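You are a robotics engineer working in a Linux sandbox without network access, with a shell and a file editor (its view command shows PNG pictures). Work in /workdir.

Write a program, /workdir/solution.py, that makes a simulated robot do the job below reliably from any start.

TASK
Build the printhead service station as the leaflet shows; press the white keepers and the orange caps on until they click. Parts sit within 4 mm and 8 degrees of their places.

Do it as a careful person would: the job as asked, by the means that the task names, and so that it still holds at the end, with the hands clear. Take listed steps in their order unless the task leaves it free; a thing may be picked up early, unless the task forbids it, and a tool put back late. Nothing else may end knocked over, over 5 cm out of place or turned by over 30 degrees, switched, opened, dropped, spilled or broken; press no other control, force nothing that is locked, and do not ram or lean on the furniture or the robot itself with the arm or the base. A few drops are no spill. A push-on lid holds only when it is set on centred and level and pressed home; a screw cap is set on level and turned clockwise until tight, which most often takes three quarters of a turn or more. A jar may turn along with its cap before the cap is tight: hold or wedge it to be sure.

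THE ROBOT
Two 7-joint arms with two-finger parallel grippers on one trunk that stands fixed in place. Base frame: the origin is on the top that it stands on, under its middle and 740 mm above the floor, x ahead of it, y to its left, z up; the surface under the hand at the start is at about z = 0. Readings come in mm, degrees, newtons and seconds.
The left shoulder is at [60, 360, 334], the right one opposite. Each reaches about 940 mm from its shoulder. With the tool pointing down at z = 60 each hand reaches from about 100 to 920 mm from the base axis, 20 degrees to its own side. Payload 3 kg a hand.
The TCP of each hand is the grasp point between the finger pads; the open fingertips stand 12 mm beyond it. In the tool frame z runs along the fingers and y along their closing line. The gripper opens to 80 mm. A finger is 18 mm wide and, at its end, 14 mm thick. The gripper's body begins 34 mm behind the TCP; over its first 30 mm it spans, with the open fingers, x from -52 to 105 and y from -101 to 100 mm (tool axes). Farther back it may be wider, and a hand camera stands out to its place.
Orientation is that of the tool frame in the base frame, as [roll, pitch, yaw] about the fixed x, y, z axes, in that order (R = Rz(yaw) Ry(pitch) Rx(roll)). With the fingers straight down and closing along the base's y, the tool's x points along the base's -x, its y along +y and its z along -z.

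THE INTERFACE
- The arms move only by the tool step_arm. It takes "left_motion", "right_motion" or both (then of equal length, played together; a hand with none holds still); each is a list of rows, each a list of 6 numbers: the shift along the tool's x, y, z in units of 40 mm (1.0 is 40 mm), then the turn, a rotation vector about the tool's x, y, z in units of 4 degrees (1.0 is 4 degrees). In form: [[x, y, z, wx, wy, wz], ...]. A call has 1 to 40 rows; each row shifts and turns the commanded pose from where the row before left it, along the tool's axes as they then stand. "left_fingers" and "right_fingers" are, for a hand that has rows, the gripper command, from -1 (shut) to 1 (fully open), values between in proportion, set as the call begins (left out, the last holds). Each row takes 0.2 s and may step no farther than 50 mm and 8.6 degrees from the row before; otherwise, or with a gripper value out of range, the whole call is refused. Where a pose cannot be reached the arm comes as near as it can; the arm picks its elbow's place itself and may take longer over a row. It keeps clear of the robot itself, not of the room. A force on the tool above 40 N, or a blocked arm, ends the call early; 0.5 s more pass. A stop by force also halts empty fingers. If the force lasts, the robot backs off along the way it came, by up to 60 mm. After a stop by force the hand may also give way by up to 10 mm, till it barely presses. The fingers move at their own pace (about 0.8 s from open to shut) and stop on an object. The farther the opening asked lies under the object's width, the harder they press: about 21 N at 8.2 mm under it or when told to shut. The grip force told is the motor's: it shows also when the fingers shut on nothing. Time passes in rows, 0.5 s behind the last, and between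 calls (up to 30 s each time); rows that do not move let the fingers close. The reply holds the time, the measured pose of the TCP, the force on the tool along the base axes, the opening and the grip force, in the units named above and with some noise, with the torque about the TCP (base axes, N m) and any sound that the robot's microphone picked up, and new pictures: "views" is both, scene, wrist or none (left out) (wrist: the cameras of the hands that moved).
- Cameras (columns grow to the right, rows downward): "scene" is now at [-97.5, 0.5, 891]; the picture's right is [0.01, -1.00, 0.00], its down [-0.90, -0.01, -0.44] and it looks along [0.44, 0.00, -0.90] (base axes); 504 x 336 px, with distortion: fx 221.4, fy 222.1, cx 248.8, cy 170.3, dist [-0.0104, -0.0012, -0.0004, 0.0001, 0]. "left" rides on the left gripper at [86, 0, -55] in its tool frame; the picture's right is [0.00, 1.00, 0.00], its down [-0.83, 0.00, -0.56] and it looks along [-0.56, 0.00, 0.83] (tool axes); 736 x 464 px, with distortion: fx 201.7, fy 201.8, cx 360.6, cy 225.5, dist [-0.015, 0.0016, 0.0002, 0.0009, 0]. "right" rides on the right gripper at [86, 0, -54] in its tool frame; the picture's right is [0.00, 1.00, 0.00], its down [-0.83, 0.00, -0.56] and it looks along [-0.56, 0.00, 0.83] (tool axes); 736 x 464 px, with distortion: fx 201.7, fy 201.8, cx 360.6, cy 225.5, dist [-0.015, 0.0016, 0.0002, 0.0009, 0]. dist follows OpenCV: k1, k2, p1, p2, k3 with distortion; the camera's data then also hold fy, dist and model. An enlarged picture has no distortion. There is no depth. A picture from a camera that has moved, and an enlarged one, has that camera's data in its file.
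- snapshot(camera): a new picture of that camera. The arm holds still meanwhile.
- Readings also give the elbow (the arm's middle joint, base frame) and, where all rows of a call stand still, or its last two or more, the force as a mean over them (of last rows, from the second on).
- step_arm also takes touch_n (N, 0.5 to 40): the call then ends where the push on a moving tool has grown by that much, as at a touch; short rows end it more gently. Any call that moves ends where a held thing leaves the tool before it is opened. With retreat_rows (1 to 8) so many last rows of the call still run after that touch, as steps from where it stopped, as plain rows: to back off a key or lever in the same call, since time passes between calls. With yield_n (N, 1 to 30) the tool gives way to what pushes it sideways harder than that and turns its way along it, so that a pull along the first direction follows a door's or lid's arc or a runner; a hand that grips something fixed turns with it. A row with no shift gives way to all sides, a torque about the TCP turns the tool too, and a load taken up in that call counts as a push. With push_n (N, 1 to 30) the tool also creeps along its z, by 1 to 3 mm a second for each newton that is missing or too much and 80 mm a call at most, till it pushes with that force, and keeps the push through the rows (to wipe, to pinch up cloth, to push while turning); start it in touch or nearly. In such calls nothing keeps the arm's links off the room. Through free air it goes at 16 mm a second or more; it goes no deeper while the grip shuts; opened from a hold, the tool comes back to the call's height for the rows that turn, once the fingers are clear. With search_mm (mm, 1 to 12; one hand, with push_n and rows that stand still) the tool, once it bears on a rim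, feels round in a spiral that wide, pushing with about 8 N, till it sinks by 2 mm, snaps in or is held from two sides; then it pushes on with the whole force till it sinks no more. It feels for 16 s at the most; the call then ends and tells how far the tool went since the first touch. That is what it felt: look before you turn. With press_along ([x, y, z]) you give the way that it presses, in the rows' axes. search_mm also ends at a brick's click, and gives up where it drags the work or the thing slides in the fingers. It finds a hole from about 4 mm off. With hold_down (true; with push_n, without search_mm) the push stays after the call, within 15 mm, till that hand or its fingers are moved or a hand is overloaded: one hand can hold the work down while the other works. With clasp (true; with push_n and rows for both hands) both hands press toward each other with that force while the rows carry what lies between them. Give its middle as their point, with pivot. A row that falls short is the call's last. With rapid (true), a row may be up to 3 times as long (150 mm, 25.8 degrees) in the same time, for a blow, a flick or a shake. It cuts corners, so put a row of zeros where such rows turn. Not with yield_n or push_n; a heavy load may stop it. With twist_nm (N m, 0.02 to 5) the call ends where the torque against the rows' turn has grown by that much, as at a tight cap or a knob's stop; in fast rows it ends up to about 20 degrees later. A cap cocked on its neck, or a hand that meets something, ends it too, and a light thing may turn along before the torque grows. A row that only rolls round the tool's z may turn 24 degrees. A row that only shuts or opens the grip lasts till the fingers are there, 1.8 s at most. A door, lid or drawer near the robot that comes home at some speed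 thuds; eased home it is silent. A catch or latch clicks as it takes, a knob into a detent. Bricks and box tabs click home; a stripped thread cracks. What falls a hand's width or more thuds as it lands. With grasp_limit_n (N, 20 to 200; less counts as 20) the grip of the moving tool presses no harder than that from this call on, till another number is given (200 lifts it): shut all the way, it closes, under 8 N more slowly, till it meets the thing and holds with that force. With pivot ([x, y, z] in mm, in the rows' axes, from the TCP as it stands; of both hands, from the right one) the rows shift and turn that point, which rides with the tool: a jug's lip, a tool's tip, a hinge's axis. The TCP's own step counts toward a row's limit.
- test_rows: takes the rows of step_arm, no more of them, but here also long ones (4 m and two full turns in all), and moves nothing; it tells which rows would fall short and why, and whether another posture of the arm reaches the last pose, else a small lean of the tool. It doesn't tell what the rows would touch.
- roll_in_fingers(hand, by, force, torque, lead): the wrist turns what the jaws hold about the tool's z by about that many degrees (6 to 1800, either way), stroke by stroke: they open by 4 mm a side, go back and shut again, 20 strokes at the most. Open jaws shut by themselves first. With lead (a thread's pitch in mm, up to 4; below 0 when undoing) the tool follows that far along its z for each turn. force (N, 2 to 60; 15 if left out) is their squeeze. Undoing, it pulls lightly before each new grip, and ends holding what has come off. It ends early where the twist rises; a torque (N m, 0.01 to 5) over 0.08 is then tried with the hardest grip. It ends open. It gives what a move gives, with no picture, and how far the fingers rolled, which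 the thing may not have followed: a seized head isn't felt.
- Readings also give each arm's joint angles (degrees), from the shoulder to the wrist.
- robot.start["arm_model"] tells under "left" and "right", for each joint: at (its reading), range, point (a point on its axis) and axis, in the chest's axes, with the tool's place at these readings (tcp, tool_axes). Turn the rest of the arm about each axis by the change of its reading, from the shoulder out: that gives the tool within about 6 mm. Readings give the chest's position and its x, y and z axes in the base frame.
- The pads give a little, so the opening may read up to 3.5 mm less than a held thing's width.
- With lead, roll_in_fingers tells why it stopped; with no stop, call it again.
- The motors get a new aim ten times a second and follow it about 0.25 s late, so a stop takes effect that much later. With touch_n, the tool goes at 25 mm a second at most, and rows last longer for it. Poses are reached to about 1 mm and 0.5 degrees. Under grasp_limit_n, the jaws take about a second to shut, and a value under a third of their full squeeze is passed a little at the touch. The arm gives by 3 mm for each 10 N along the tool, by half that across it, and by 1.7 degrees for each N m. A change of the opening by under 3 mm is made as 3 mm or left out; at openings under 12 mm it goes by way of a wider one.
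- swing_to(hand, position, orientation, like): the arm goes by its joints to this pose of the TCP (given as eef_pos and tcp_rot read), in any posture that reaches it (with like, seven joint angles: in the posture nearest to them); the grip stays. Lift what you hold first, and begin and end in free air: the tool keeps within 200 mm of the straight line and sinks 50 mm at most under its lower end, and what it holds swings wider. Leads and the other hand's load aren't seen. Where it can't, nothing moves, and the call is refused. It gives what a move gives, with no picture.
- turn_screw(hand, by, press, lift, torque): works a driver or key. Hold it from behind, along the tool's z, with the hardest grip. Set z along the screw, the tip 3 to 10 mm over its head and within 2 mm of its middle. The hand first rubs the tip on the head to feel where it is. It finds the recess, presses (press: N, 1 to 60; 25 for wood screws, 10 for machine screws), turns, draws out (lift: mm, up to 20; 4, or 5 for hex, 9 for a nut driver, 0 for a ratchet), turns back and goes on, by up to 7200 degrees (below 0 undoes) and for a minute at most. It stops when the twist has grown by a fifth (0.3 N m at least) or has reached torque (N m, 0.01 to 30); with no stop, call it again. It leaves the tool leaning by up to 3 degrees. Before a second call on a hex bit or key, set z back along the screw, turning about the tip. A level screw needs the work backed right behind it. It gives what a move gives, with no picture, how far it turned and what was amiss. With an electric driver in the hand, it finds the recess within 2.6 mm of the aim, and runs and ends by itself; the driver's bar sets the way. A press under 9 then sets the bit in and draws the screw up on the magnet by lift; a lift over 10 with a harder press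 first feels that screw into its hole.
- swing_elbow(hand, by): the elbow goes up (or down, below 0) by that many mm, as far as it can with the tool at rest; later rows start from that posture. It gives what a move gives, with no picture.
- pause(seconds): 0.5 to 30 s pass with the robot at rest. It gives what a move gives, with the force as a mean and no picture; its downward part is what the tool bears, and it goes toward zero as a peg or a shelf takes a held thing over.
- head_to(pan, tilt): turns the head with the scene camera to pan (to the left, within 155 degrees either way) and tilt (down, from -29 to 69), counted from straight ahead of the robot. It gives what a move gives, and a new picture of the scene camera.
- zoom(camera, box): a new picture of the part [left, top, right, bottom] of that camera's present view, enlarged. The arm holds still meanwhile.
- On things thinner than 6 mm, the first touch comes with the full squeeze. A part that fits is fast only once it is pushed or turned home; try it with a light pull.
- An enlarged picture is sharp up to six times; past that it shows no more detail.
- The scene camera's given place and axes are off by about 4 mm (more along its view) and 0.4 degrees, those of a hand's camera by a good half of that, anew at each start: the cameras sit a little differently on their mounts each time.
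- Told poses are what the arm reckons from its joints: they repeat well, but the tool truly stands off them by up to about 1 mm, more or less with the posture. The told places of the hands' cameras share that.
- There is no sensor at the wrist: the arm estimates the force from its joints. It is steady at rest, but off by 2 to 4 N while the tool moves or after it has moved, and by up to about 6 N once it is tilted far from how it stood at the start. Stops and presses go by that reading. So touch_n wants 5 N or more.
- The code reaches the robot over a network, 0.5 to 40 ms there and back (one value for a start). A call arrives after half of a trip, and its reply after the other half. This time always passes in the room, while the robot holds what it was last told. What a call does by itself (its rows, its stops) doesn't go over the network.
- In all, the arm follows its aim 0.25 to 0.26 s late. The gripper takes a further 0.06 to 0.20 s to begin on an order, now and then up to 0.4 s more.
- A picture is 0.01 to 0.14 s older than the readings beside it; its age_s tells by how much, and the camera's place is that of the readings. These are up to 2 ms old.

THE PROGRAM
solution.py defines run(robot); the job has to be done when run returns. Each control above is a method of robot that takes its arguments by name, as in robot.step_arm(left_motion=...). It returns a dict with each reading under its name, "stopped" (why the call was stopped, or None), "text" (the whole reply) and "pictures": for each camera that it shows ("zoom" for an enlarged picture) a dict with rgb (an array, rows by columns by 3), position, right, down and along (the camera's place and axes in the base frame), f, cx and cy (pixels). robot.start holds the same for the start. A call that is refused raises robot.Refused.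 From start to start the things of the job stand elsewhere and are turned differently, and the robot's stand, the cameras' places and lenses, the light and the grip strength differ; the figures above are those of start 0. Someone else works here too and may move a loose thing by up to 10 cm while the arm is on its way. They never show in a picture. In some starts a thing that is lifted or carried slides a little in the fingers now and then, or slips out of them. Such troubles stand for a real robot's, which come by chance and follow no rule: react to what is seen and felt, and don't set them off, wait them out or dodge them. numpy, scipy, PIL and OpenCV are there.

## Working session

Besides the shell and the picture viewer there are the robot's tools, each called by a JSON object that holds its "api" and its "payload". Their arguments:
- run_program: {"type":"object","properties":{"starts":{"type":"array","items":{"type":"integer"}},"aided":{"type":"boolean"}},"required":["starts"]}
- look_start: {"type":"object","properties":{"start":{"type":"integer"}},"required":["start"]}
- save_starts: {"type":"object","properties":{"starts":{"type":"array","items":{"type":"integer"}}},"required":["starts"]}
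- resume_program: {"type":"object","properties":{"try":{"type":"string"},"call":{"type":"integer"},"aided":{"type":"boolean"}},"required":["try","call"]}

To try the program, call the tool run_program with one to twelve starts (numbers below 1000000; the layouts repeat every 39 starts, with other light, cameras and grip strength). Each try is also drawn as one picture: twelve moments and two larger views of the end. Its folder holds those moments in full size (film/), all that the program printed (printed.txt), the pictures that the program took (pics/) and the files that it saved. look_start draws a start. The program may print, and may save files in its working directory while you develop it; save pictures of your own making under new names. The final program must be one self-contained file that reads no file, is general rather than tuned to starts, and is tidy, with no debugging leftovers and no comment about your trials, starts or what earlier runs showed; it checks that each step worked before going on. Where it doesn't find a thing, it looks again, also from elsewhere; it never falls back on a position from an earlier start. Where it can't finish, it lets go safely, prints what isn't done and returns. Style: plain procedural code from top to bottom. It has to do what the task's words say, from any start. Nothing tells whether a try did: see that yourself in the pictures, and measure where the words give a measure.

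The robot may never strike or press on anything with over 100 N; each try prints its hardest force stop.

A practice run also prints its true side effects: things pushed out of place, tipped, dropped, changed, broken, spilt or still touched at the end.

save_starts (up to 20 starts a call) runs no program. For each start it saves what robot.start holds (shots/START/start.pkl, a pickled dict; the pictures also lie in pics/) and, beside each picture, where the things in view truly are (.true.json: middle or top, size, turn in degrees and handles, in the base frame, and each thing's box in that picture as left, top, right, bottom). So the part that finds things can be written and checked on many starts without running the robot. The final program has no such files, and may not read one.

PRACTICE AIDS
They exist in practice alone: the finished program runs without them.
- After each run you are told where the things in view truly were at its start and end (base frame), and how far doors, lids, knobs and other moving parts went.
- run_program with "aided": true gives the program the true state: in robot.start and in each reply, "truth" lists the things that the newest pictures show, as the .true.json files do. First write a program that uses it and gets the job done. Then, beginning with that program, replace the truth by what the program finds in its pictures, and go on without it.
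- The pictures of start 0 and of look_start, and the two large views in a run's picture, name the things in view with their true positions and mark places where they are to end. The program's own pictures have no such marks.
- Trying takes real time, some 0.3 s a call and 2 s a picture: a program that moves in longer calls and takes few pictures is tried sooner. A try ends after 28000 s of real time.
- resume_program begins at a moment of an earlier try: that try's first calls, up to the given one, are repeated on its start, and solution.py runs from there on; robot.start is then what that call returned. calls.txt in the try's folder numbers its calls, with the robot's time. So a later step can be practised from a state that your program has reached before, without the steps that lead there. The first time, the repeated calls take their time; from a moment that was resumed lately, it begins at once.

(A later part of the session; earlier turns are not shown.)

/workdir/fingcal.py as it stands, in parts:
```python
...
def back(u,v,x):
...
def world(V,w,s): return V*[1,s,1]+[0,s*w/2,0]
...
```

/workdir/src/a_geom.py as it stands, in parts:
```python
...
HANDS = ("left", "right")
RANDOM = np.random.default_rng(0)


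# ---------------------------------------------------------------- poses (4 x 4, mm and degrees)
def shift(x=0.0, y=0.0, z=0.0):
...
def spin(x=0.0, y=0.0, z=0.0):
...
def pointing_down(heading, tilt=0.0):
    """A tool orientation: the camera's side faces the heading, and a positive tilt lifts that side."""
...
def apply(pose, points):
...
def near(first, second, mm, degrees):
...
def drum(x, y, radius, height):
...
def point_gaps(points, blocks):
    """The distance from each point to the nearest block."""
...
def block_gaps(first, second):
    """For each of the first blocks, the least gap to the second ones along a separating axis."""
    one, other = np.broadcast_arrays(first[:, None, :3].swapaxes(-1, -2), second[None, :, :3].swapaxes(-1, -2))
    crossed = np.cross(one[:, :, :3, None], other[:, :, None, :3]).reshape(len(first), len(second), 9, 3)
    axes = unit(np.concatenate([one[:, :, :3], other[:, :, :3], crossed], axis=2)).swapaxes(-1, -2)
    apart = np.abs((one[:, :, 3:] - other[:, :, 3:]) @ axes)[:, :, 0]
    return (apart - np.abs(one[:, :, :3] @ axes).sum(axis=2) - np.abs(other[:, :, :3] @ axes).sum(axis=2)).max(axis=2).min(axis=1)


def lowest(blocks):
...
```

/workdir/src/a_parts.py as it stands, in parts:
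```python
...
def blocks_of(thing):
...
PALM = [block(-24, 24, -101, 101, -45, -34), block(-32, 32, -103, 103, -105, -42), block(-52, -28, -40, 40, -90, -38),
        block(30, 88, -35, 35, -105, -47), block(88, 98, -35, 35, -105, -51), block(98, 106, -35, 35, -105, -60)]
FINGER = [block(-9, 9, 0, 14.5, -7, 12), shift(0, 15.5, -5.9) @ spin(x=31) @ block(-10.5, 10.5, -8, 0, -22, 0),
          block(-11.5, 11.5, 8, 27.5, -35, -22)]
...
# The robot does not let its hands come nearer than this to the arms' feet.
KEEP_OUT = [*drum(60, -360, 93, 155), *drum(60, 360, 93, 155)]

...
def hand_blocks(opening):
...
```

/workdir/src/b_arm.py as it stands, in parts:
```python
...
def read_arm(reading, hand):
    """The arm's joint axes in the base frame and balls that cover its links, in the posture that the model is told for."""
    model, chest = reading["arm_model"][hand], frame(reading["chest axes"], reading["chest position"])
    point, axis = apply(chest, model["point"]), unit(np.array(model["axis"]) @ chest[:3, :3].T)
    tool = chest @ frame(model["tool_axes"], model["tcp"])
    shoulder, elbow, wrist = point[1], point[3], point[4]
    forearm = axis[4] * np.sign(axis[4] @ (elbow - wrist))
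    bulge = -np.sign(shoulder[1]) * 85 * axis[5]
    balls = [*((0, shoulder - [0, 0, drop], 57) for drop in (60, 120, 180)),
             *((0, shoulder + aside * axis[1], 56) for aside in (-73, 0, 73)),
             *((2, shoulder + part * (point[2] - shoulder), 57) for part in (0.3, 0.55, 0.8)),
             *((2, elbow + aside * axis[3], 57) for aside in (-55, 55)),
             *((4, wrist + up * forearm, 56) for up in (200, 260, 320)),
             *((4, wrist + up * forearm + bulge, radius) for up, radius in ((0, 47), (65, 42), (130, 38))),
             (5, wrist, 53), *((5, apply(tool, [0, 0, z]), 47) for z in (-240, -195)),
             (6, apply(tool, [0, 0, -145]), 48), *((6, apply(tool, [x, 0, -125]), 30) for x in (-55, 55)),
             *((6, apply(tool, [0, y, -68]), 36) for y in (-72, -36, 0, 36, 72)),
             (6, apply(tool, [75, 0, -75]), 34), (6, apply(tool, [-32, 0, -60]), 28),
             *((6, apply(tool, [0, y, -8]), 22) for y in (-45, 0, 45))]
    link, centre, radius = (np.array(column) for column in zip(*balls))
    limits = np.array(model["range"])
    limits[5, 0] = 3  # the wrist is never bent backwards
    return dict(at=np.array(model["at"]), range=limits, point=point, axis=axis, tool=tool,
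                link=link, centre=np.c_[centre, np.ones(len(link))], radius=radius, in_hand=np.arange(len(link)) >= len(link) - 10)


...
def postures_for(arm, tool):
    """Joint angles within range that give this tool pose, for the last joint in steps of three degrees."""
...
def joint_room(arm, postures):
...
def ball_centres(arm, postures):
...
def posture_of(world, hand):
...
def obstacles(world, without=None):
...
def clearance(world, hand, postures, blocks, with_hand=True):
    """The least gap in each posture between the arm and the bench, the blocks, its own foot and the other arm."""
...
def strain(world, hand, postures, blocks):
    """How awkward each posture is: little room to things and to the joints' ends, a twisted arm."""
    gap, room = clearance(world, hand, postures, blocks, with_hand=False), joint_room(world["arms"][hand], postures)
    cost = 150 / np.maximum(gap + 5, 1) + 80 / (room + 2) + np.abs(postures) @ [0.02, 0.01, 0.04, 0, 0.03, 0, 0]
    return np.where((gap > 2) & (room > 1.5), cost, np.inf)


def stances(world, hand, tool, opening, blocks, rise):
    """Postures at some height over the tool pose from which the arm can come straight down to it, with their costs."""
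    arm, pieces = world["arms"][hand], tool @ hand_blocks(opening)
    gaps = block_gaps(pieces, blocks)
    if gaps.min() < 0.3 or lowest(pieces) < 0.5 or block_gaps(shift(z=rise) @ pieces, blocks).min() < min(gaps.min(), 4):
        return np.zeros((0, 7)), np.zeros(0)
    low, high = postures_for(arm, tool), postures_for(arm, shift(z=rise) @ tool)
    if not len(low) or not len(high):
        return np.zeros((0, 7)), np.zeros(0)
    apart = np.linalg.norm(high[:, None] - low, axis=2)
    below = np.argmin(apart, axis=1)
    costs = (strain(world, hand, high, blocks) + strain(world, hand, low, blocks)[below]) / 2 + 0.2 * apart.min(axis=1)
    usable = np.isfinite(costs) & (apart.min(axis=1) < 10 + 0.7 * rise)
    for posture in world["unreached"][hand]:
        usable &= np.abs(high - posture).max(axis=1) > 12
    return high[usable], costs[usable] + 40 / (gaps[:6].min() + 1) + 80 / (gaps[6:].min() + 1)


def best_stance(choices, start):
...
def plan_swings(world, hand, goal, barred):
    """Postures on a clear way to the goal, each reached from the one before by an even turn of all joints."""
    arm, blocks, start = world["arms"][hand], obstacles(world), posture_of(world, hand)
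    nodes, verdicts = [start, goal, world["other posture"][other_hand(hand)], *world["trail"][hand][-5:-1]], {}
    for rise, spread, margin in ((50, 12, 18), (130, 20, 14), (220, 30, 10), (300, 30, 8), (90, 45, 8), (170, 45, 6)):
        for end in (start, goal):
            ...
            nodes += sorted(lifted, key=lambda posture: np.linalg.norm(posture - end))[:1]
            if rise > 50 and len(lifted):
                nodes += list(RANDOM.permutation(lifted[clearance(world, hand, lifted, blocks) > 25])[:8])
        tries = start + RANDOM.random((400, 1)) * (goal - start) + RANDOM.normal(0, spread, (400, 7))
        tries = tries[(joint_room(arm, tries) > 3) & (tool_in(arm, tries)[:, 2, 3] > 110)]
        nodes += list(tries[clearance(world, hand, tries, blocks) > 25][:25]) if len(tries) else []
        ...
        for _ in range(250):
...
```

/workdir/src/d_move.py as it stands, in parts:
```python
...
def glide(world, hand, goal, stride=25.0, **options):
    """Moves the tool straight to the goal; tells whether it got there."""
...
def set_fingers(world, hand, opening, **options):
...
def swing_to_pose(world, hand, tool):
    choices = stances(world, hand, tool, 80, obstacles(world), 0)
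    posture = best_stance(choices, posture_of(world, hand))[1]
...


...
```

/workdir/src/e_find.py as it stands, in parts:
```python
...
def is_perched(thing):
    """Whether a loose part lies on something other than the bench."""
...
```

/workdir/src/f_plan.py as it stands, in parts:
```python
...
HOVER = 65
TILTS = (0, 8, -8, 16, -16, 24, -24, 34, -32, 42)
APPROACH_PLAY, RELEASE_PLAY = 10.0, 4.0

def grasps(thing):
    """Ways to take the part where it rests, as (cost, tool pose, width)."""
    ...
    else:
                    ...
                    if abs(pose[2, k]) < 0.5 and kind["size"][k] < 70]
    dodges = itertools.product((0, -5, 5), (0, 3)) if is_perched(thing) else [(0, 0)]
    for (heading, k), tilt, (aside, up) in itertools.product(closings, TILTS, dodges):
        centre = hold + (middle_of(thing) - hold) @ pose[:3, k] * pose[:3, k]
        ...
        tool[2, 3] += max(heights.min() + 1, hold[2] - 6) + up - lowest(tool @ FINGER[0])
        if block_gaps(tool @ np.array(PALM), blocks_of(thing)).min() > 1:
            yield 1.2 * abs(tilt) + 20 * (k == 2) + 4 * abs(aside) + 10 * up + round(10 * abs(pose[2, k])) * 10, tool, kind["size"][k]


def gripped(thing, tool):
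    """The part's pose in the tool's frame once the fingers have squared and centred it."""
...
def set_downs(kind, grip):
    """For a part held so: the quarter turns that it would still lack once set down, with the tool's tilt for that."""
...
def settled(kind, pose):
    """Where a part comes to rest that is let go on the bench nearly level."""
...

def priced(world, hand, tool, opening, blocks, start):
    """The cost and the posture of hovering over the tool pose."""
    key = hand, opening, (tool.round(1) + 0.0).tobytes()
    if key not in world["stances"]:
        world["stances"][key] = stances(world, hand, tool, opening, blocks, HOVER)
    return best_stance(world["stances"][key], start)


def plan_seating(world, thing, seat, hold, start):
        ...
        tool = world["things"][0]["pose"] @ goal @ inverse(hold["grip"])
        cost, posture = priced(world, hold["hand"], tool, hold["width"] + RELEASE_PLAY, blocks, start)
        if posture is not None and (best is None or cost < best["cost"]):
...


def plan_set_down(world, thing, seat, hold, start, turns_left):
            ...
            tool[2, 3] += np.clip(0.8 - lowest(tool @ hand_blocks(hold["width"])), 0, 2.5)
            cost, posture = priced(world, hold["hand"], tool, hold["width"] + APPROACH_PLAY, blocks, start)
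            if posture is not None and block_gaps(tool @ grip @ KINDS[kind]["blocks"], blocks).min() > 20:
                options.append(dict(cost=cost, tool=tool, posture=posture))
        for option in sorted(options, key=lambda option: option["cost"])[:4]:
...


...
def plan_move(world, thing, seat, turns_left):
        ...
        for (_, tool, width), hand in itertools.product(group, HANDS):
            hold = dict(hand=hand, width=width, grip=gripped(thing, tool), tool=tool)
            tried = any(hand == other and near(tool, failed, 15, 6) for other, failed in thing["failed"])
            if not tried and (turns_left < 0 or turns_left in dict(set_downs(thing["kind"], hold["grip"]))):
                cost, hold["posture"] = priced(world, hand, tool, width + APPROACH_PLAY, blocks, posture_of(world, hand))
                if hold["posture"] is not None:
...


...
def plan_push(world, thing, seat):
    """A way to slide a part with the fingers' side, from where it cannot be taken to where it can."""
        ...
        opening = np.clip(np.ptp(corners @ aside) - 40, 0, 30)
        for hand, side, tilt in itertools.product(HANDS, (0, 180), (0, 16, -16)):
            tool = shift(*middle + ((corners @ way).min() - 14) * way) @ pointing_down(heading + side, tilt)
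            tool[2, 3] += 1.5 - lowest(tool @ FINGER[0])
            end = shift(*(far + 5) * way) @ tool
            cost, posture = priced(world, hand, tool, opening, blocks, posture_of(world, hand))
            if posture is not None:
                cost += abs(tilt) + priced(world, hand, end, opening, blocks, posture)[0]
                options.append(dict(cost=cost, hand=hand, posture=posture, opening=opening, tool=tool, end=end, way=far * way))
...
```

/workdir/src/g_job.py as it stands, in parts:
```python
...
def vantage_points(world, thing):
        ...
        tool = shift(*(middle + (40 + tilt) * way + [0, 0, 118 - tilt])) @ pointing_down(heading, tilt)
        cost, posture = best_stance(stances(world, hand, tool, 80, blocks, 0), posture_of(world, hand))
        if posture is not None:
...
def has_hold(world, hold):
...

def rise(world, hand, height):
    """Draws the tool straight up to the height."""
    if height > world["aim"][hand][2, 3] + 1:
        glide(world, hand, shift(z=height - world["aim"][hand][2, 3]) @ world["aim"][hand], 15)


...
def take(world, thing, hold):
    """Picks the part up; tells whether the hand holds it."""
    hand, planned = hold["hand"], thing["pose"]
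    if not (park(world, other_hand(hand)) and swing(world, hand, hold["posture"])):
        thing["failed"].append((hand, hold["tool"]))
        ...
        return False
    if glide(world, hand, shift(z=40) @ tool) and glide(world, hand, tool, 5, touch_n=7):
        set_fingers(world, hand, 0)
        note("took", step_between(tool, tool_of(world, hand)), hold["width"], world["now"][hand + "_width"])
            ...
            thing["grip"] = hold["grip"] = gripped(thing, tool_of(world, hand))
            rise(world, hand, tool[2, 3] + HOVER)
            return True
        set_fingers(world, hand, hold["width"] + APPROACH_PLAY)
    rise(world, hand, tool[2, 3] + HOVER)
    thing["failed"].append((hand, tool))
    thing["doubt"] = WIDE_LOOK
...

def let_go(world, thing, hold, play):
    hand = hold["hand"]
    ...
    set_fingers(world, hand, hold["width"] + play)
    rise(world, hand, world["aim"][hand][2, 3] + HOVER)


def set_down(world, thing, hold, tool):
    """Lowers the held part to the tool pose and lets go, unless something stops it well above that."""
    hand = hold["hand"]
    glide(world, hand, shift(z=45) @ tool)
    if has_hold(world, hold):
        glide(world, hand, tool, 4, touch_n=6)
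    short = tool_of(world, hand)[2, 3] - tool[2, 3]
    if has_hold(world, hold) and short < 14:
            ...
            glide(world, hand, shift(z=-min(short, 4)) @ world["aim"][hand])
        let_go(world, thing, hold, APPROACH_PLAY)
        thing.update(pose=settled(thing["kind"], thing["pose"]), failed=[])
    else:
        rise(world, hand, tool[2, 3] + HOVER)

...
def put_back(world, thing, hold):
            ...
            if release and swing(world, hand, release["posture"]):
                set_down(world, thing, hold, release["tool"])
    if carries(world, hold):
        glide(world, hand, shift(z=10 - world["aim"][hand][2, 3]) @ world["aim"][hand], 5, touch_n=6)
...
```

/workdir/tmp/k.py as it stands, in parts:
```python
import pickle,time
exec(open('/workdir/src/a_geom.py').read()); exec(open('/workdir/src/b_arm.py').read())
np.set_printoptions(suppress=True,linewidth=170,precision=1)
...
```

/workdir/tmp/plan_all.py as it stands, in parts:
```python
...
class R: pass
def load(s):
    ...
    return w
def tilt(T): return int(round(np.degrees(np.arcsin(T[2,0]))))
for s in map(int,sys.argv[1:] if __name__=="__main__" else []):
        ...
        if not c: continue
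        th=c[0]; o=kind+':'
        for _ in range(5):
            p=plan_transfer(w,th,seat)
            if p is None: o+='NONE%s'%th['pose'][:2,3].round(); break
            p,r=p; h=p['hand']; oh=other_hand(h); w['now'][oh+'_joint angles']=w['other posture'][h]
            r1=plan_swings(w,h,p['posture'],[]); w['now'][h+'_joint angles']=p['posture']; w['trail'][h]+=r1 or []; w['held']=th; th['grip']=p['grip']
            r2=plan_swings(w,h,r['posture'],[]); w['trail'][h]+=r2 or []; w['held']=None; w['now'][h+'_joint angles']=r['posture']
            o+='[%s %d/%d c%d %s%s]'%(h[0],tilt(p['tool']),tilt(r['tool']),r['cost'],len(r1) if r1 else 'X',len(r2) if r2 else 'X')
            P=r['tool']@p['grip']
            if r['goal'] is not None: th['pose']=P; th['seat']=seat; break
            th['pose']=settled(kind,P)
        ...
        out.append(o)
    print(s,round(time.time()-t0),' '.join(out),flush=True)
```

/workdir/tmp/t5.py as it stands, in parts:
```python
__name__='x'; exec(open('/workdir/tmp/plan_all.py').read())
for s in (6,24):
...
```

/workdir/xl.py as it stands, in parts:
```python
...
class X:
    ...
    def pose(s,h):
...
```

```bash
cd /workdir; cp -r src tmp/src_1500; python3 - <<'E'
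def sub(f,*pairs):
    s=open('src/'+f).read()
    for a,b in zip(pairs[::2],pairs[1::2]):
        assert s.count(a)==1,(f,a,s.count(a)); s=s.replace(a,b)
    open('src/'+f,'w').write(s)
open('tmp/sub.py','w').write('''def sub(f,*pairs):
    s=open('/workdir/src/'+f).read()
    for a,b in zip(pairs[::2],pairs[1::2]):
        assert s.count(a)==1,(f,a,s.count(a)); s=s.replace(a,b)
    open('/workdir/src/'+f,'w').write(s)
''')
sub('a_geom.py','reshape(len(first), len(second), 9, 3)','reshape(len(first), len(second), 9, 3) + 1e-6',
 'RANDOM = np.random.default_rng(0)\n','RANDOM = np.random.default_rng(0)\nUP = np.array([0.0, 0.0, 1.0])\n')
sub('a_parts.py','drum(60, -360, 93, 155), *drum(60, 360, 93, 155)','drum(60, -360, 88, 155), *drum(60, 360, 88, 155)')
sub('b_arm.py','''def stances(world, hand, tool, opening, blocks, rise):
    """Postures at some height over the tool pose from which the arm can come straight down to it, with their costs."""''',
'''def stances(world, hand, tool, opening, blocks, back=0 * UP):
    """Postures, so far back from the tool pose, from which the arm can come straight to it, with their costs."""''',
'block_gaps(shift(z=rise) @ pieces, blocks)','block_gaps(shift(*back) @ pieces, blocks)',
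'postures_for(arm, tool), postures_for(arm, shift(z=rise) @ tool)','postures_for(arm, tool), postures_for(arm, shift(*back) @ tool)',
'10 + 0.7 * rise)','10 + 0.7 * back[2])')
sub('d_move.py','80, obstacles(world), 0)','80, obstacles(world))')
sub('f_plan.py','TILTS = (0, 8, -8, 16, -16, 24, -24, 34, -32, 42)','TILTS = (0, 8, -8, 16, -16, 24, -24, 34, -34, 42)',
'''    dodges = itertools.product((0, -5, 5), (0, 3)) if is_perched(thing) else [(0, 0)]
''','''    dodges = itertools.product((0, -5, 5), (0, 3)) if is_perched(thing) else itertools.product((0, -6, 6, -10, 10), [0])
''',
'''        if block_gaps(tool @ np.array(PALM), blocks_of(thing)).min() > 1:
            yield 1.2 * abs(tilt) + 20 * (k == 2) + 4 * abs(aside) +''',
'''        if block_gaps(tool @ np.array(PALM), blocks_of(thing)).min() > 1 and (aside * tilt <= -20 * abs(aside) or is_perched(thing)):
            yield 1.2 * abs(tilt) + 20 * (k == 2) + 6 * abs(aside) +''',
'''def priced(world, hand, tool, opening, blocks, start):
    """The cost and the posture of hovering over the tool pose."""
    key = hand, opening, (tool.round(1) + 0.0).tobytes()
    if key not in world["stances"]:
        world["stances"][key] = stances(world, hand, tool, opening, blocks, HOVER)
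''','''def along_fingers(tool):
    """The way back along the fingers, for each mm of height."""
    return tool[:3, 2] / tool[2, 2]


def priced(world, hand, tool, way, opening, blocks, start):
    """The cost and the posture of hovering that way back from the tool pose."""
    key = hand, opening, (np.r_[tool.ravel(), way].round(2) + 0.0).tobytes()
    if key not in world["stances"]:
        world["stances"][key] = stances(world, hand, tool, opening, blocks, HOVER * way)
''',
'priced(world, hold["hand"], tool, hold["width"] + RELEASE_PLAY','priced(world, hold["hand"], tool, UP, hold["width"] + RELEASE_PLAY',
'priced(world, hold["hand"], tool, hold["width"] + APPROACH_PLAY','priced(world, hold["hand"], tool, along_fingers(tool), hold["width"] + APPROACH_PLAY',
'options.append(dict(cost=cost, tool=tool, posture=posture))','options.append(dict(cost=cost, tool=tool, way=along_fingers(tool), posture=posture))',
'grip=gripped(thing, tool), tool=tool)','grip=gripped(thing, tool), tool=tool, way=UP if is_perched(thing) else along_fingers(tool))',
'priced(world, hand, tool, width + APPROACH_PLAY','priced(world, hand, tool, hold["way"], width + APPROACH_PLAY',
'''(0, 180), (0, 16, -16)):
            tool = shift(*middle + ((corners @ way).min() - 14) * way) @ pointing_down(heading + side, tilt)
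            tool[2, 3] += 1.5 - lowest(tool @ FINGER[0])
''','''(0, 180), (0, 16, -16, 30, -30)):
            tool = pointing_down(heading + side, tilt)
            tool[2, 3] = 1.5 - lowest(tool @ FINGER[0])
            finger = apply(tool, [(x, 0, z) for x in (-9, 9) for z in (12, 12 - np.ptp(corners[:, 2]))])
            tool[:2, 3] = (middle + ((corners @ way).min() - (finger @ way).max() - 5) * way)[:2]
''',
'priced(world, hand, tool, opening, blocks, posture_of(world, hand))\n            if posture','priced(world, hand, tool, UP, opening, blocks, posture_of(world, hand))\n            if posture',
'priced(world, hand, end, opening','priced(world, hand, end, UP, opening')
sub('g_job.py','tool, 80, blocks, 0)','tool, 80, blocks)',
'''def rise(world, hand, height):
    """Draws the tool straight up to the height."""
    if height > world["aim"][hand][2, 3] + 1:
        glide(world, hand, shift(z=height - world["aim"][hand][2, 3]) @ world["aim"][hand], 15)
''','''def rise(world, hand, height, way=UP):
    """Draws the tool up to the height."""
    lack = height - world["aim"][hand][2, 3]
    if lack > 1:
        glide(world, hand, shift(*lack * way) @ world["aim"][hand], 15)
''',
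'''    hand, planned = hold["hand"], thing["pose"]
''','''    hand, way, planned = hold["hand"], hold["way"], thing["pose"]
''',
'''glide(world, hand, shift(z=40) @ tool) and glide(world, hand, tool, 5, touch_n=7):
        set_fingers(world, hand, 0)''','''glide(world, hand, shift(*40 * way) @ tool) and glide(world, hand, tool, 5, touch_n=7):
        set_fingers(world, hand, hold["width"] - 12 if thing["kind"] == "pad" else 0)''',
'''            rise(world, hand, tool[2, 3] + HOVER)
            return True
        set_fingers(world, hand, hold["width"] + APPROACH_PLAY)
    rise(world, hand, tool[2, 3] + HOVER)
''','''            rise(world, hand, tool[2, 3] + HOVER, way)
            return True
        set_fingers(world, hand, hold["width"] + APPROACH_PLAY)
    rise(world, hand, tool[2, 3] + HOVER, way)
''',
'def let_go(world, thing, hold, play):','def let_go(world, thing, hold, play, way=UP):',
'''    rise(world, hand, world["aim"][hand][2, 3] + HOVER)
''','''    rise(world, hand, world["aim"][hand][2, 3] + HOVER, way)
''',
'''def set_down(world, thing, hold, tool):
    """Lowers the held part to the tool pose and lets go, unless something stops it well above that."""
    hand = hold["hand"]
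    glide(world, hand, shift(z=45) @ tool)
    if has_hold(world, hold):
        glide(world, hand, tool, 4, touch_n=6)
''','''def set_down(world, thing, hold, release):
    """Lowers the held part to its release and lets go, unless something stops it well above that."""
    hand, tool, way = hold["hand"], release["tool"], release["way"]
    if glide(world, hand, shift(*45 * way) @ tool) and glide(world, hand, shift(*6 * way) @ tool, 5, touch_n=6):
        glide(world, hand, tool, 1.5, touch_n=6)
''',
'''        let_go(world, thing, hold, APPROACH_PLAY)
        thing.update(pose=settled(thing["kind"], thing["pose"]), failed=[])
    else:
        rise(world, hand, tool[2, 3] + HOVER)''','''        let_go(world, thing, hold, APPROACH_PLAY, way)
        thing.update(pose=settled(thing["kind"], thing["pose"]), failed=[])
    else:
        rise(world, hand, tool[2, 3] + HOVER, way)''',
'''                set_down(world, thing, hold, release["tool"])
    if carries''','''                set_down(world, thing, hold, release)
    if carries''',
'''                set_down(world, thing, hold, release["tool"])
            break''','''                set_down(world, thing, hold, release)
            break''')
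E
grep -n "fingers\b" src/g_job.py | head -20
```

```text
73:    """Corrects how the part sits between the fingers, where it may have slid; tells whether it was seen there."""
123:    set_fingers(world, hand, hold["width"] + APPROACH_PLAY)
135:        set_fingers(world, hand, hold["width"] - 12 if thing["kind"] == "pad" else 0)
142:        set_fingers(world, hand, hold["width"] + APPROACH_PLAY)
152:    set_fingers(world, hand, hold["width"] + play)
196:    set_fingers(world, hand, 0)
309:        set_fingers(world, hand, plan["opening"])
358:        glide(world, hand, parked, 35, **{hand + "_fingers": 1.0})
```

```bash
cd /workdir; python3 - <<'E'
exec(open('tmp/sub.py').read())
sub('g_job.py','hold["width"] - 12 if thing["kind"] == "pad" else 0','0')
s=open('tmp/plan_all.py').read()
s=s.replace("if p is None: o+='NONE%s'%th['pose'][:2,3].round(); break","""if p is None:
                q=plan_push(w,th,seat)
                if q is None: o+='NONE%s'%th['pose'][:2,3].round(); break
                o+='PUSH(%s %d %s)'%(q['hand'][0],tilt(q['tool']),q['way'][:2].round()); th['pose']=shift(*q['way'])@th['pose']; continue""")
s=s.replace("if r['goal'] is not None","if 'goal' in r").replace("th=c[0];","th=dict.setdefault(c[0],'failed',[]) or c[0];")
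s=s.replace("    r=R();","""    for f in sorted(glob.glob(f'runs/0*_start{s}/v0[01]*.pkl'))[-40:]:
        v=pickle.load(open(f,'rb'))
        if v.get('time',99)<45:
            for t in v['truth'] or []:
                if not any(k[0]==t['name'] and np.linalg.norm(np.subtract(k[1],t['centre']))<5 for k in T): T[t['name'],tuple(t['centre'])]=t
    r=R();""")
s=s.replace("print(s,round(time.time()-t0),' '.join(out),flush=True)","print(s,len(out),round(time.time()-t0),' '.join(o for o in out if ALL or any(k in o for k in('X','NONE','LOOP','PUSH','34','42'))),flush=True)").replace("def tilt","import os; ALL=os.environ.get('ALL')\ndef tilt")
open('tmp/plan_all.py','w').write(s)
E
cat devtruth.py; (ALL=1 python3 tmp/plan_all.py 22 & ALL=1 python3 tmp/plan_all.py 3; wait)
```

```text
NAMES={'station chassis':'chassis','waste ink pad':'pad','spittoon hood':'hood','nozzle wiper':'wiper','cap sled':'sled','post keeper':'keeper','nozzle cap':'cap','sled spring':'spring'}
def truth_thing(t):
    k=NAMES[t['name']]
    turn=spin(z=t['yaw']+180)@spin(y=90) if t['tilt']>45 else spin(z=t['yaw'])
    return dict(kind=k,pose=resting(k,turn,*t['centre'][:2]),failed=[],seat=None,sure=True)
def truth_room(T):
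    room=[]
    for t in T:
        P=shift(*t['centre'][:2])@spin(z=t['yaw'])
        if t['name']=='leaflet': room+=list(leaflet_blocks(P@spin(z=90)@shift(-96),420))
        elif t['name'] not in NAMES: L,W,H=t['size']; room.append(P@block(-L/2,L/2,-W/2,W/2,0,H))
    return np.array(room)
def truth_things(T):
    return sorted([truth_thing(t) for t in T if t['name'] in NAMES],key=lambda t:t['kind']!='chassis')
22 13 48 pad:[r -8/-8 c52 21] hood:[l 0/0 c20 22] spring:[l 8/8 c20 11] spring:[r 0/0 c36 22] wiper:[l 0/0 c18 11] wiper:[l 0/0 c37 21] sled:[l 0/0 c16 21] keeper:[l -16/-16 c22 21] keeper:[r 8/8 c29 11] cap:[l 0/0 c14 22][l 42/-34 c19 22][l 0/0 c26 21] cap:[l 0/0 c13 11][l -34/42 c21 22][l 0/0 c27 21] cap:[l 42/-34 c18 12][l 0/0 c27 21] cap:NONE[ 174. -389.]
3 13 60 pad:[l 0/0 c27 11] hood:[r 0/0 c25 22] spring:[r 0/0 c34 12] spring:[r 0/0 c41 12] wiper:[l 0/0 c23 22] wiper:[l 8/8 c37 11] sled:PUSH(l -16 [12. 22.])[l 0/0 c19 11] keeper:[l 8/8 c23 11] keeper:[l 8/8 c34 12] cap:[l 0/0 c20 11][l -34/42 c19 21][l 0/0 c27 21] cap:[r 0/0 c16 21][r -34/42 c19 22][r 8/8 c33 21] cap:[l 0/0 c20 21][l -34/42 c18 24][l 0/0 c30 21] cap:[l -34/42 c18 12][l 0/0 c31 21]
```

```bash
cd /workdir; cat > tmp/t3.py <<'E'
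__name__='x'
exec(open('/workdir/tmp/plan_all.py').read())
w=load(22); th=[t for t in w['things'] if t['kind']=='cap' and t['pose'][0,3]<190][0]; blocks=obstacles(w,th)
base=np.array([60,-360,0]); 
for c,tool,width in grasps(th):
    if width==28 and tilt(tool)==-34 and tool[0,0]>0:
        pieces=tool@hand_blocks(width+10); g=block_gaps(pieces,blocks)
        print(c,tool[:3,3],'d',np.linalg.norm((tool[:3,3]-base)[:2]).round(),g.round(1),lowest(pieces).round(1))
        for hand in HANDS:
            arm=w['arms'][hand]
            for T in (tool,shift(*HOVER*along_fingers(tool))@tool):
                P=postures_for(arm,T)
                if len(P):
                    gap,room=clearance(w,hand,P,blocks,False),joint_room(arm,P); k=np.argmax(np.minimum(gap,room*2))
                    print('   ',hand,len(P),gap[k].round(1),room[k].round(1),P[k].round(), 'maxroom',room.max().round(1),'maxgap',gap.max().round())
print(w['arms']['right']['range'])
E
python3 tmp/t3.py
```

```text
40.8 [ 166.13 -386.39   15.98] d 109.0 [ 1.3 14.6 16.5 10.9 24.2 29.5 12.8 10.6 -8.2 18.4  8.4  0.4] 1.0
    right 8 -19.4 1.7 [-144.   90.   57.  172.  -96.  108. -128.] maxroom 1.7 maxgap -19.0
    right 20 1.7 0.0 [-131.   30.   95.  174.  -41.   57. -149.] maxroom 5.0 maxgap 2.0
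76.8 [ 170.83 -388.01   15.98] d 114.0 [ 4.5 18.5 21.4 15.6 28.9 34.2 17.7 15.6 -3.2 14.3  4.3 -3.7] 1.0
    right 10 -14.6 2.4 [-145.   94.   57.  172.  -97.  112. -128.] maxroom 2.4 maxgap -15.0
    right 26 4.5 0.9 [-130.   30.   94.  173.  -41.   57. -149.] maxroom 5.8 maxgap 39.0
100.8 [ 173.97 -389.09   15.98] d 118.0 [ 7.8 21.6 24.8 18.8 32.  37.4 21.  18.9  0.1 11.5  1.5 -6.5] 1.0
    right 12 -11.4 2.2 [-146.   97.   57.  171.  -98.  115. -128.] maxroom 2.9 maxgap -11.0
    right 34 6.5 1.5 [-129.   30.   94.  173.  -41.   57. -149.] maxroom 6.4 maxgap 42.0
[[-164.  164.]
 [ -99.   99.]
 [-164.  164.]
 [   6.  174.]
 [-164.  164.]
 [   3.  179.]
 [-209.  119.]]
```

```bash
cd /workdir; cat > tmp/t4.py <<'E'
__name__='x'
exec(open('/workdir/tmp/plan_all.py').read())
w=load(22); th=[t for t in w['things'] if t['kind']=='cap' and t['pose'][0,3]<190][0]; w['things']=[w['things'][0],th]; blocks=obstacles(w,th)
base=np.array([60,-360,0]); hand='right'; arm=w['arms'][hand]; print(w['robot'].start['arm_model'][hand]['range'])
arm['range']=np.array(w['robot'].start['arm_model'][hand]['range'])
def why(q):
    c=ball_centres(arm,q); r=arm['radius']; loose=(arm['link']>0)&~arm['in_hand']
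    a=np.where(loose,point_gaps(c,blocks)-r,999); z=np.where(loose,c[:,2]-r,999)
    own=np.linalg.norm(c[:,None]-c,axis=2)-r[:,None]-r; own[arm['link']<=3]=999; own[:,arm['link']!=0]=999
    return 'blk %.0f@%d z %.0f@%d own %.0f@%s'%(a.min(),a.argmin(),z.min(),z.argmin(),own.min(),np.array(np.unravel_index(own.argmin(),own.shape)))
for d,z,tl in ((118,16,-34),(122,16,-34),(126,16,-35),(118,20,-37),(130,16,-34)):
    T=shift(*(base+d*spin(z=-14)[:3,0]+[0,0,z]))@pointing_down(-19,tl); P=postures_for(arm,T); print(d,z,tl,len(P),lowest(T@hand_blocks(38)).round(1))
    for k in np.argsort(-joint_room(arm,P))[:14:2]: print('   ',P[k].round(),joint_room(arm,P[k]).round(1),why(P[k]))
E
python3 tmp/t4.py
```

```text
[[-164.0, 164.0], [-99.0, 99.0], [-164.0, 164.0], [6.0, 174.0], [-164.0, 164.0], [-33.0, 179.0], [-209.0, 119.0]]
118 16 -34 36 1.0
    [-33.  40.  19. 148. 160. -29.  25.] 3.5 blk 19@21 z 59@22 own 55@[21  2]
    [-35.  41.  21. 148. 158. -30.  28.] 3.2 blk 19@21 z 59@22 own 55@[21  2]
    [ 147.  -40. -161.  148.  160.  -29.   25.] 3.1 blk 19@21 z 59@22 own 55@[21  2]
    [-125.   61.   62.  171.  -82.   75. -128.] 2.9 blk 19@21 z 59@22 own -29@[15  5]
    [  -1.   40.  -20.  148. -156.  -30.  -26.] 2.9 blk 19@21 z 59@22 own 55@[21  2]
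    [ 144.  -41. -156.  148.  155.  -30.   31.] 2.8 blk 19@21 z 59@22 own 55@[21  2]
    [-38.  42.  26. 149. 153. -31.  34.] 2.3 blk 19@21 z 59@22 own 55@[21  2]
122 16 -34 33 1.0
    [-123.   61.   62.  171.  -81.   75. -128.] 3.5 blk 23@21 z 59@22 own -26@[15  5]
    [  -5.   40.  -15.  147. -161.  -30.  -20.] 3.0 blk 23@21 z 59@22 own 59@[21  2]
    [ 147.  -40. -161.  147.  160.  -30.   25.] 3.0 blk 23@21 z 59@22 own 59@[21  2]
    [  65.  -47. -119.  171.  -74.   61. -131.] 2.7 blk 23@21 z 59@22 own -29@[15  3]
    [ 145.  -41. -158.  147.  158.  -30.   28.] 2.6 blk 23@21 z 59@22 own 59@[21  2]
    [  -1.   40.  -20.  148. -156.  -31.  -26.] 2.3 blk 23@21 z 59@22 own 59@[21  2]
    [ 143.  -41. -156.  148.  155.  -31.   31.] 2.2 blk 23@21 z 59@22 own 59@[21  2]
126 16 -35 33 1.0
    [  58.  -61. -118.  169.  -79.   76. -128.] 4.7 blk 29@21 z 57@22 own -20@[15  3]
    [  66.  -49. -119.  170.  -72.   63. -131.] 3.9 blk 29@21 z 57@22 own -22@[15  3]
    [  72.  -41. -121.  171.  -67.   54. -134.] 3.2 blk 29@21 z 57@22 own -23@[15  3]
    [  77.  -35. -123.  171.  -62.   48. -137.] 2.6 blk 29@21 z 57@22 own -22@[15  3]
    [  83.  -30. -126.  172.  -57.   44. -140.] 1.9 blk 29@21 z 57@22 own -20@[15  3]
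    [  -4.   41.  -16.  146. -161.  -32.  -20.] 1.4 blk 29@21 z 57@22 own 66@[21  2]
    [ 147.  -41. -160.  146.  160.  -32.   25.] 1.4 blk 29@21 z 57@22 own 66@[21  2]
118 20 -37 20 1.8
    [-124.   64.   63.  170.  -79.   80. -128.] 4.4 blk 26@21 z 57@22 own -22@[15  5]
    [-117.   51.   62.  170.  -72.   67. -131.] 3.7 blk 26@21 z 57@22 own -24@[15  5]
    [  69.  -43. -119.  171.  -67.   58. -134.] 3.0 blk 26@21 z 57@22 own -25@[15  3]
    [-106.   37.   59.  172.  -62.   52. -137.] 2.3 blk 26@21 z 57@22 own -24@[15  5]
    [  79.  -32. -123.  172.  -57.   48. -140.] 1.7 blk 26@21 z 57@22 own -23@[15  3]
    [  84.  -28. -126.  173.  -53.   44. -143.] 1.1 blk 26@21 z 57@22 own -20@[15  3]
    [  89.  -25. -128.  174.  -48.   41. -146.] 0.5 blk 26@21 z 57@22 own -17@[15  3]
130 16 -34 34 1.0
    [  58.  -60. -117.  169.  -79.   74. -128.] 4.6 blk 31@21 z 59@22 own -21@[15  3]
    [  66.  -48. -119.  170.  -72.   61. -131.] 3.9 blk 31@21 z 59@22 own -23@[15  3]
    [  72.  -40. -121.  171.  -67.   53. -134.] 3.2 blk 31@21 z 59@22 own -23@[15  3]
    [  78.  -34. -123.  171.  -62.   47. -137.] 2.5 blk 31@21 z 59@22 own -22@[15  3]
    [  -4.   40.  -16.  146. -161.  -31.  -20.] 1.9 blk 31@21 z 59@22 own 67@[21  2]
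    [ -97.   30.   54.  172.  -57.   43. -140.] 1.9 blk 31@21 z 59@22 own -20@[15  5]
    [-33.  41.  20. 146. 160. -31.  25.] 1.8 blk 31@21 z 59@22 own 67@[21  2]
```

```bash
cd /workdir; python3 - <<'E'
exec(open('tmp/sub.py').read())
sub('b_arm.py','''    limits = np.array(model["range"])
    limits[5, 0] = 3  # the wrist is never bent backwards
''','','range=limits,','range=np.array(model["range"]),',
'''to the joints' ends, a twisted arm."""''','''to the joints' ends, a twisted arm, a wrist bent backwards."""''',
'''    cost = 150 / np.maximum(gap + 5, 1) + 80 / (room + 2) +''','''    cost = 150 / np.maximum(gap + 5, 1) + 80 / np.clip(postures[:, 5] - 1, 0.8, room + 2) +''',
'''            if rise > 50 and len(lifted):
''','''            lifted = lifted[lifted[:, 5] > 3]
            if rise > 50 and len(lifted):
''',
'(joint_room(arm, tries) > 3) &','(joint_room(arm, tries) > 3) & (tries[:, 5] > 6) &')
sub('f_plan.py','(0, -6, 6, -10, 10)','(0, -6, 6, -11, 11)')
E
(ALL=1 python3 tmp/plan_all.py 22 & python3 tmp/plan_all.py 0 1; wait); grep -n "zoom\|swing" runs/020_start22/calls.txt | sed -n '150,200p' | cut -c1-60 | head -5; sed -n 668,674p runs/020_start22/log.txt | cut -c1-100
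```

```text
22 13 64 pad:[r -8/-8 c52 21] hood:[l 0/0 c20 22] spring:[l 8/8 c20 11] spring:[r 0/0 c36 22] wiper:[l 0/0 c18 11] wiper:[l 0/0 c37 21] sled:[l 0/0 c16 21] keeper:[l -16/-16 c22 21] keeper:[r 8/8 c29 11] cap:[l 0/0 c14 22][l 42/-34 c19 22][l 0/0 c26 21] cap:[l 0/0 c13 11][l -34/42 c21 22][l 0/0 c27 21] cap:[l 42/-34 c18 12][l 0/0 c27 21] cap:NONE[ 174. -389.]
0 13 78 cap:[l 0/0 c21 21][l -34/42 c30 22][r 0/0 c30 11] cap:[r 42/-34 c24 12][r 0/0 c27 21] cap:[l -8/-8 c19 XX][l -34/42 c30 12][r 0/0 c29 11] cap:[l 0/0 c21 22][l -34/42 c30 22][r 0/0 c28 11]
1 13 65 cap:[l 0/0 c20 21][l -34/42 c20 22][r 0/0 c32 11] cap:[r -24/-24 c20 22][r -34/42 c19 22][r 0/0 c31 21] cap:[r 42/-34 c16 12][r 0/0 c30 21] cap:[r -34/42 c18 22][r 0/0 c26 21]
366:366 625.8 s swing_to
368:368 627.5 s zoom
369:369 632.2 s swing_to
370:370 632.2 s zoom
371:371 635.2 s swing_to
 1399  788.7 step_ l {'touch_n': 16} [249.2, -111.5, 50.8] F [0.2, 0.9, 1.2] w 27.4  heard: snap sto
 1401  790.0 step_ l {'left_fingers': -0.19999999999999996} [248.9, -110.7, 50.7] F [0.7, 0.2, -1.5]
 1402  791.5 step_ l  [248.8, -110.9, 115.2] F [0.1, 0.2, -0.3] w 32.3  stops so far: 1, the hardest
    view 88
    seated [ 0.21  0.42  0.72 -0.82 -0.25 -0.58] 0.79
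    INSPECT cap 30
    PLAN cap None
```

```bash
cd /workdir; cat > tmp/t3.py <<'E'
__name__='x'
exec(open('/workdir/tmp/plan_all.py').read())
w=load(22); th=[t for t in w['things'] if t['kind']=='cap' and t['pose'][0,3]<190][0]; w['things']=[w['things'][0],th]; blocks=obstacles(w,th)
base=np.array([60,-360,0]); 
for c,tool,width in grasps(th):
    if width==28 and tilt(tool)==-34 and tool[0,0]>0:
        pieces=tool@hand_blocks(width+10); g=block_gaps(pieces,blocks)
        print(c,tool[:3,3],'d',np.linalg.norm((tool[:3,3]-base)[:2]).round(),g.round(1),lowest(pieces).round(1),list(set_downs('cap',gripped(th,tool))))
        print(best_stance(stances(w,'right',tool,38,blocks,HOVER*along_fingers(tool)),posture_of(w,'right')))
        for hand in HANDS:
            arm=w['arms'][hand]
            for T in (tool,shift(*HOVER*along_fingers(tool))@tool):
                P=postures_for(arm,T)
                if len(P):
                    gap,room=clearance(w,hand,P,blocks,False),joint_room(arm,P); k=np.argmax(np.minimum(gap,room*2))
                    print('   ',hand,len(P),gap[k].round(1),room[k].round(1),P[k].round(), 'maxroom',room.max().round(1),'maxgap',gap.max().round())
E
python3 tmp/t3.py
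```

```text
40.8 [ 166.13 -386.39   15.98] d 109.0 [ 1.3 14.6 16.5 10.9 24.2 29.5 12.8 10.6 -8.2 64.8 97.6 97.6] 1.0 [(1, np.float64(-34.0)), (2, np.float64(42.0))]
(inf, None)
    right 38 10.8 4.6 [  -4.   40.  -17.  149. -159.  -28.  -23.] maxroom 4.6 maxgap 11.0
    right 20 1.7 0.0 [-131.   30.   95.  174.  -41.   57. -149.] maxroom 5.0 maxgap 2.0
76.8 [ 170.83 -388.01   15.98] d 114.0 [  4.5  18.5  21.4  15.6  28.9  34.2  17.7  15.6  -3.2  69.8  97.6 100.2] 1.0 [(1, np.float64(-34.0)), (2, np.float64(42.0))]
(inf, None)
    right 37 15.5 3.8 [  -3.   40.  -17.  149. -159.  -29.  -23.] maxroom 3.8 maxgap 15.0
    right 26 4.5 0.9 [-130.   30.   94.  173.  -41.   57. -149.] maxroom 5.8 maxgap 39.0
106.8 [ 174.75 -389.36   15.98] d 118.0 [  8.6  22.4  25.6  19.5  32.8  38.2  21.9  19.7   0.9  73.9  97.6 103. ] 1.0 [(1, np.float64(-34.0)), (2, np.float64(42.0))]
(inf, None)
    right 36 19.4 3.5 [-33.  40.  19. 148. 160. -30.  25.] maxroom 3.5 maxgap 19.0
    right 34 7.0 1.6 [-129.   30.   94.  172.  -41.   57. -149.] maxroom 6.5 maxgap 43.0
```

```bash
cd /workdir; cat > tmp/t4.py <<'E'
__name__='x'
exec(open('/workdir/tmp/plan_all.py').read())
w=load(22); th=[t for t in w['things'] if t['kind']=='cap' and t['pose'][0,3]<190][0]; w['things']=[w['things'][0],th]; blocks=obstacles(w,th)
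base=np.array([60,-360,0]); hand='right'; arm=w['arms'][hand]
for tl in (-34,-28):
  for z in (16,35,50,65,81):
    o=[]
    for d in (118,130,145,160,180,200,220):
        T=shift(*(base+d*spin(z=-14)[:3,0]+[0,0,z]))@pointing_down(-19,tl); P=postures_for(arm,T); P=P[(P[:,5]<10)&(P[:,1]>0)]
        o.append('%3d:%5s'%(d,P[:,5].max().round() if len(P) else '-'))
    print(tl,z,*o)
E
python3 tmp/t4.py; grep swing runs/023_start22/log.txt | cut -c1-120
```

```text
-34 16 118:-29.0 130:-31.0 145:-33.0 160:    - 180:    - 200:    - 220:    -
-34 35 118:-31.0 130:-33.0 145:    - 160:    - 180:    - 200:    - 220:    -
-34 50 118:    - 130:    - 145:    - 160:    - 180:    - 200:    - 220:    -
-34 65 118:    - 130:    - 145:    - 160:    - 180:    - 200:    - 220:    -
-34 81 118:    - 130:    - 145:    - 160:    - 180:    - 200:    - 220:    -
-28 16 118:-23.0 130:-25.0 145:-27.0 160:-29.0 180:-31.0 200:    - 220:    -
-28 35 118:-26.0 130:-27.0 145:-29.0 160:-31.0 180:    - 200:    - 220:    -
-28 50 118:-28.0 130:-29.0 145:-31.0 160:-33.0 180:    - 200:    - 220:    -
-28 65 118:-30.0 130:-31.0 145:-33.0 160:    - 180:    - 200:    - 220:    -
-28 81 118:-32.0 130:    - 145:    - 160:    - 180:    - 200:    - 220:    -
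    7    9.2 swing r  [254.0, -408.5, 109.7] F [2.9, -0.3, 2.3] w 40.1 [  44  -31  -71  171  -37   59 -153]
   11   11.8 swing r  [254.1, -408.1, 110.2] F [1.6, -0.1, 2.2] w 40.1 [  -7   -9   -7  168   -1   56 -179]
   14   13.7 swing r  [253.9, -408.6, 110.3] F [2.6, 1.7, 1.8] w 40.1 [  27   -2  -42  161   -1   65 -179]
   16   15.4 swing r  [253.5, -408.4, 110.0] F [2.3, -2.4, 3.7] w 40.1 [  -2   11  -12  152    2   78 -182]
   20   19.5 swing r  [253.5, -408.6, 110.1] F [2.3, 0.2, 2.2] w 40.1 [-82 -61  89 166  58  82 -44]
   24   22.1 swing r  [254.1, -408.0, 110.0] F [3.3, -0.2, 2.9] w 40.1 [-44  -4  31 163   2  62  -2]
   28   23.6 swing r  [254.0, -408.5, 109.9] F [3.6, 0.8, 1.7] w 40.1 [-21  10   6 152  -1  78   1]
   31   24.9 swing r  [253.8, -408.5, 110.0] F [1.2, -0.6, 2.0] w 40.1 [ -8  26  -6 140   2  95  -2]
```

```bash
cd /workdir; python3 - <<'E'
exec(open('tmp/sub.py').read())
sub('b_arm.py','''    link, centre, radius = (np.array(column) for column in zip(*balls))
''','''    link, centre, radius = (np.array(column) for column in zip(*balls))
    limits = np.array(model["range"])
    limits[5, 0] = 3  # the wrist is never bent backwards
''','range=np.array(model["range"]),','range=limits,',
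''', a twisted arm, a wrist bent backwards."""''',''', a twisted arm."""''',
'80 / np.clip(postures[:, 5] - 1, 0.8, room + 2) +','80 / (room + 2) +',
'''            lifted = lifted[lifted[:, 5] > 3]
''','',' & (tries[:, 5] > 6) &',' &','(room > 1.5)','(room > 0.3)')
sub('f_plan.py','TILTS = (0, 8, -8, 16, -16, 24, -24, 34, -34, 42)','TILTS = (0, 8, -8, 16, -16, 24, -24, 34, -32, 42)',
'''    dodges = itertools.product((0, -5, 5), (0, 3)) if is_perched(thing) else itertools.product((0, -6, 6, -10, 10), [0])
'''.replace('-10, 10','-11, 11'),'''    leans = [*itertools.product(TILTS, (0, -5, 5), (0, 3))] if is_perched(thing) else [(tilt, 0, 0) for tilt in TILTS] + CRAMPED
''',
'for (heading, k), tilt, (aside, up) in itertools.product(closings, TILTS, dodges):','for (heading, k), (tilt, aside, up) in itertools.product(closings, leans):',
' and (aside * tilt <= -20 * abs(aside) or is_perched(thing))','',
'APPROACH_PLAY, RELEASE_PLAY =','''# Grasps with the pads' corners, for parts close to an obstacle: (tilt, mm towards the camera, mm up).
CRAMPED = [(-32, 6, 0), (42, -6, 0), (42, -11, 0), (-35.5, 7, 0), (-35.5, 11, 0), (-35.5, 14, 0)]
APPROACH_PLAY, RELEASE_PLAY =''')
E
sed -i 's/tilt(tool)==-34/tilt(tool)<-34/' tmp/t3.py; python3 tmp/t3.py
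```

```text
84.6 [ 171.64 -388.29   16.  ] d 115.0 [  5.2  19.7  22.9  16.3  30.   35.7  19.7  17.8  -0.8  71.2  97.6 100.7] 0.6 [(1, np.float64(-32.0)), (2, np.float64(42.0))]
(inf, None)
    right 12 -24.1 0.1 [ -92.   26.   50.  174.  -54.   40. -143.] maxroom 3.5 maxgap -24.0
    right 56 10.0 2.5 [-127.   31.   92.  172.  -40.   59. -149.] maxroom 7.4 maxgap 82.0
108.6 [ 174.72 -389.35   16.  ] d 118.0 [  8.5  22.8  26.2  19.4  33.1  38.7  22.9  21.1   2.5  74.4  97.6 102.9] 0.6 [(1, np.float64(-32.0)), (2, np.float64(42.0))]
(inf, None)
    right 12 -21.7 0.5 [  87.  -27. -129.  173.  -54.   40. -143.] maxroom 3.9 maxgap -22.0
    right 56 7.1 3.5 [  55.  -35.  -91.  170.  -44.   61. -146.] maxroom 7.9 maxgap 85.0
126.6 [ 177.03 -390.14   16.  ] d 121.0 [ 10.9  25.1  28.6  21.7  35.4  41.   25.4  23.5   4.9  76.9  97.6 104.5] 0.6 [(1, np.float64(-32.0)), (2, np.float64(42.0))]
(inf, None)
    right 14 -16.3 0.3 [ -88.   24.   48.  174.  -49.   38. -146.] maxroom 4.3 maxgap -16.0
    right 56 8.8 3.9 [-125.   35.   89.  170.  -43.   62. -146.] maxroom 8.3 maxgap 87.0
```

```bash
cd /workdir; python3 - <<'E'
exec(open('tmp/sub.py').read())
sub('b_arm.py','(room > 0.3)','(room > 1.5)')
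sub('f_plan.py','[(-32, 6, 0), (42, -6, 0), (42, -11, 0), (-35.5, 7, 0), (-35.5, 11, 0), (-35.5, 14, 0)]','[(-32, 6, 0), (42, -6, 0), (49, 0, 0), (49, -5, 0), (49, -10, 0)]')
sub('g_job.py','''and glide(world, hand, tool, 5, touch_n=7):
        set_fingers(world, hand, 0)''','''and (glide(world, hand, tool, 5, touch_n=7) or near(world["aim"][hand], tool, 2.5, 2)):
        set_fingers(world, hand, 0)''')
E
sed -i 's/tilt(tool)<-34 and tool\[0,0\]>0/tilt(tool)>45 and tool[0,0]<0/' tmp/t3.py; python3 tmp/t3.py | grep -v "^    "; ALL=1 python3 tmp/plan_all.py 22 | tr ' ' '\n' | tail -12 | tr '\n' ' '
```

```text
58.8 [ 167.24 -386.77   15.67] d 111.0 [ 11.3  28.2  36.6   1.6  19.   23.9  24.7  25.5  61.9  -7.4 -11.   -9.4] 1.0 [(1, np.float64(42.0)), (2, np.float64(-32.0))]
(inf, None)
88.8 [ 170.34 -387.84   15.67] d 114.0 [14.4 31.3 39.7  4.  22.  27.2 28.  28.8 65.1 -4.2 -7.7 -6.2] 1.0 [(1, np.float64(42.0)), (2, np.float64(-32.0))]
(inf, None)
118.8 [ 173.44 -388.91   15.67] d 117.0 [17.5 34.4 42.8  6.5 25.  30.5 31.3 32.1 68.4 -0.9 -4.4 -2.9] 1.0 [(1, np.float64(42.0)), (2, np.float64(-32.0))]
(inf, None)
c27 21] cap:[l 42/-32 c18 12][l 0/0 c27 21] cap:NONE[ 174. -389.] 
```

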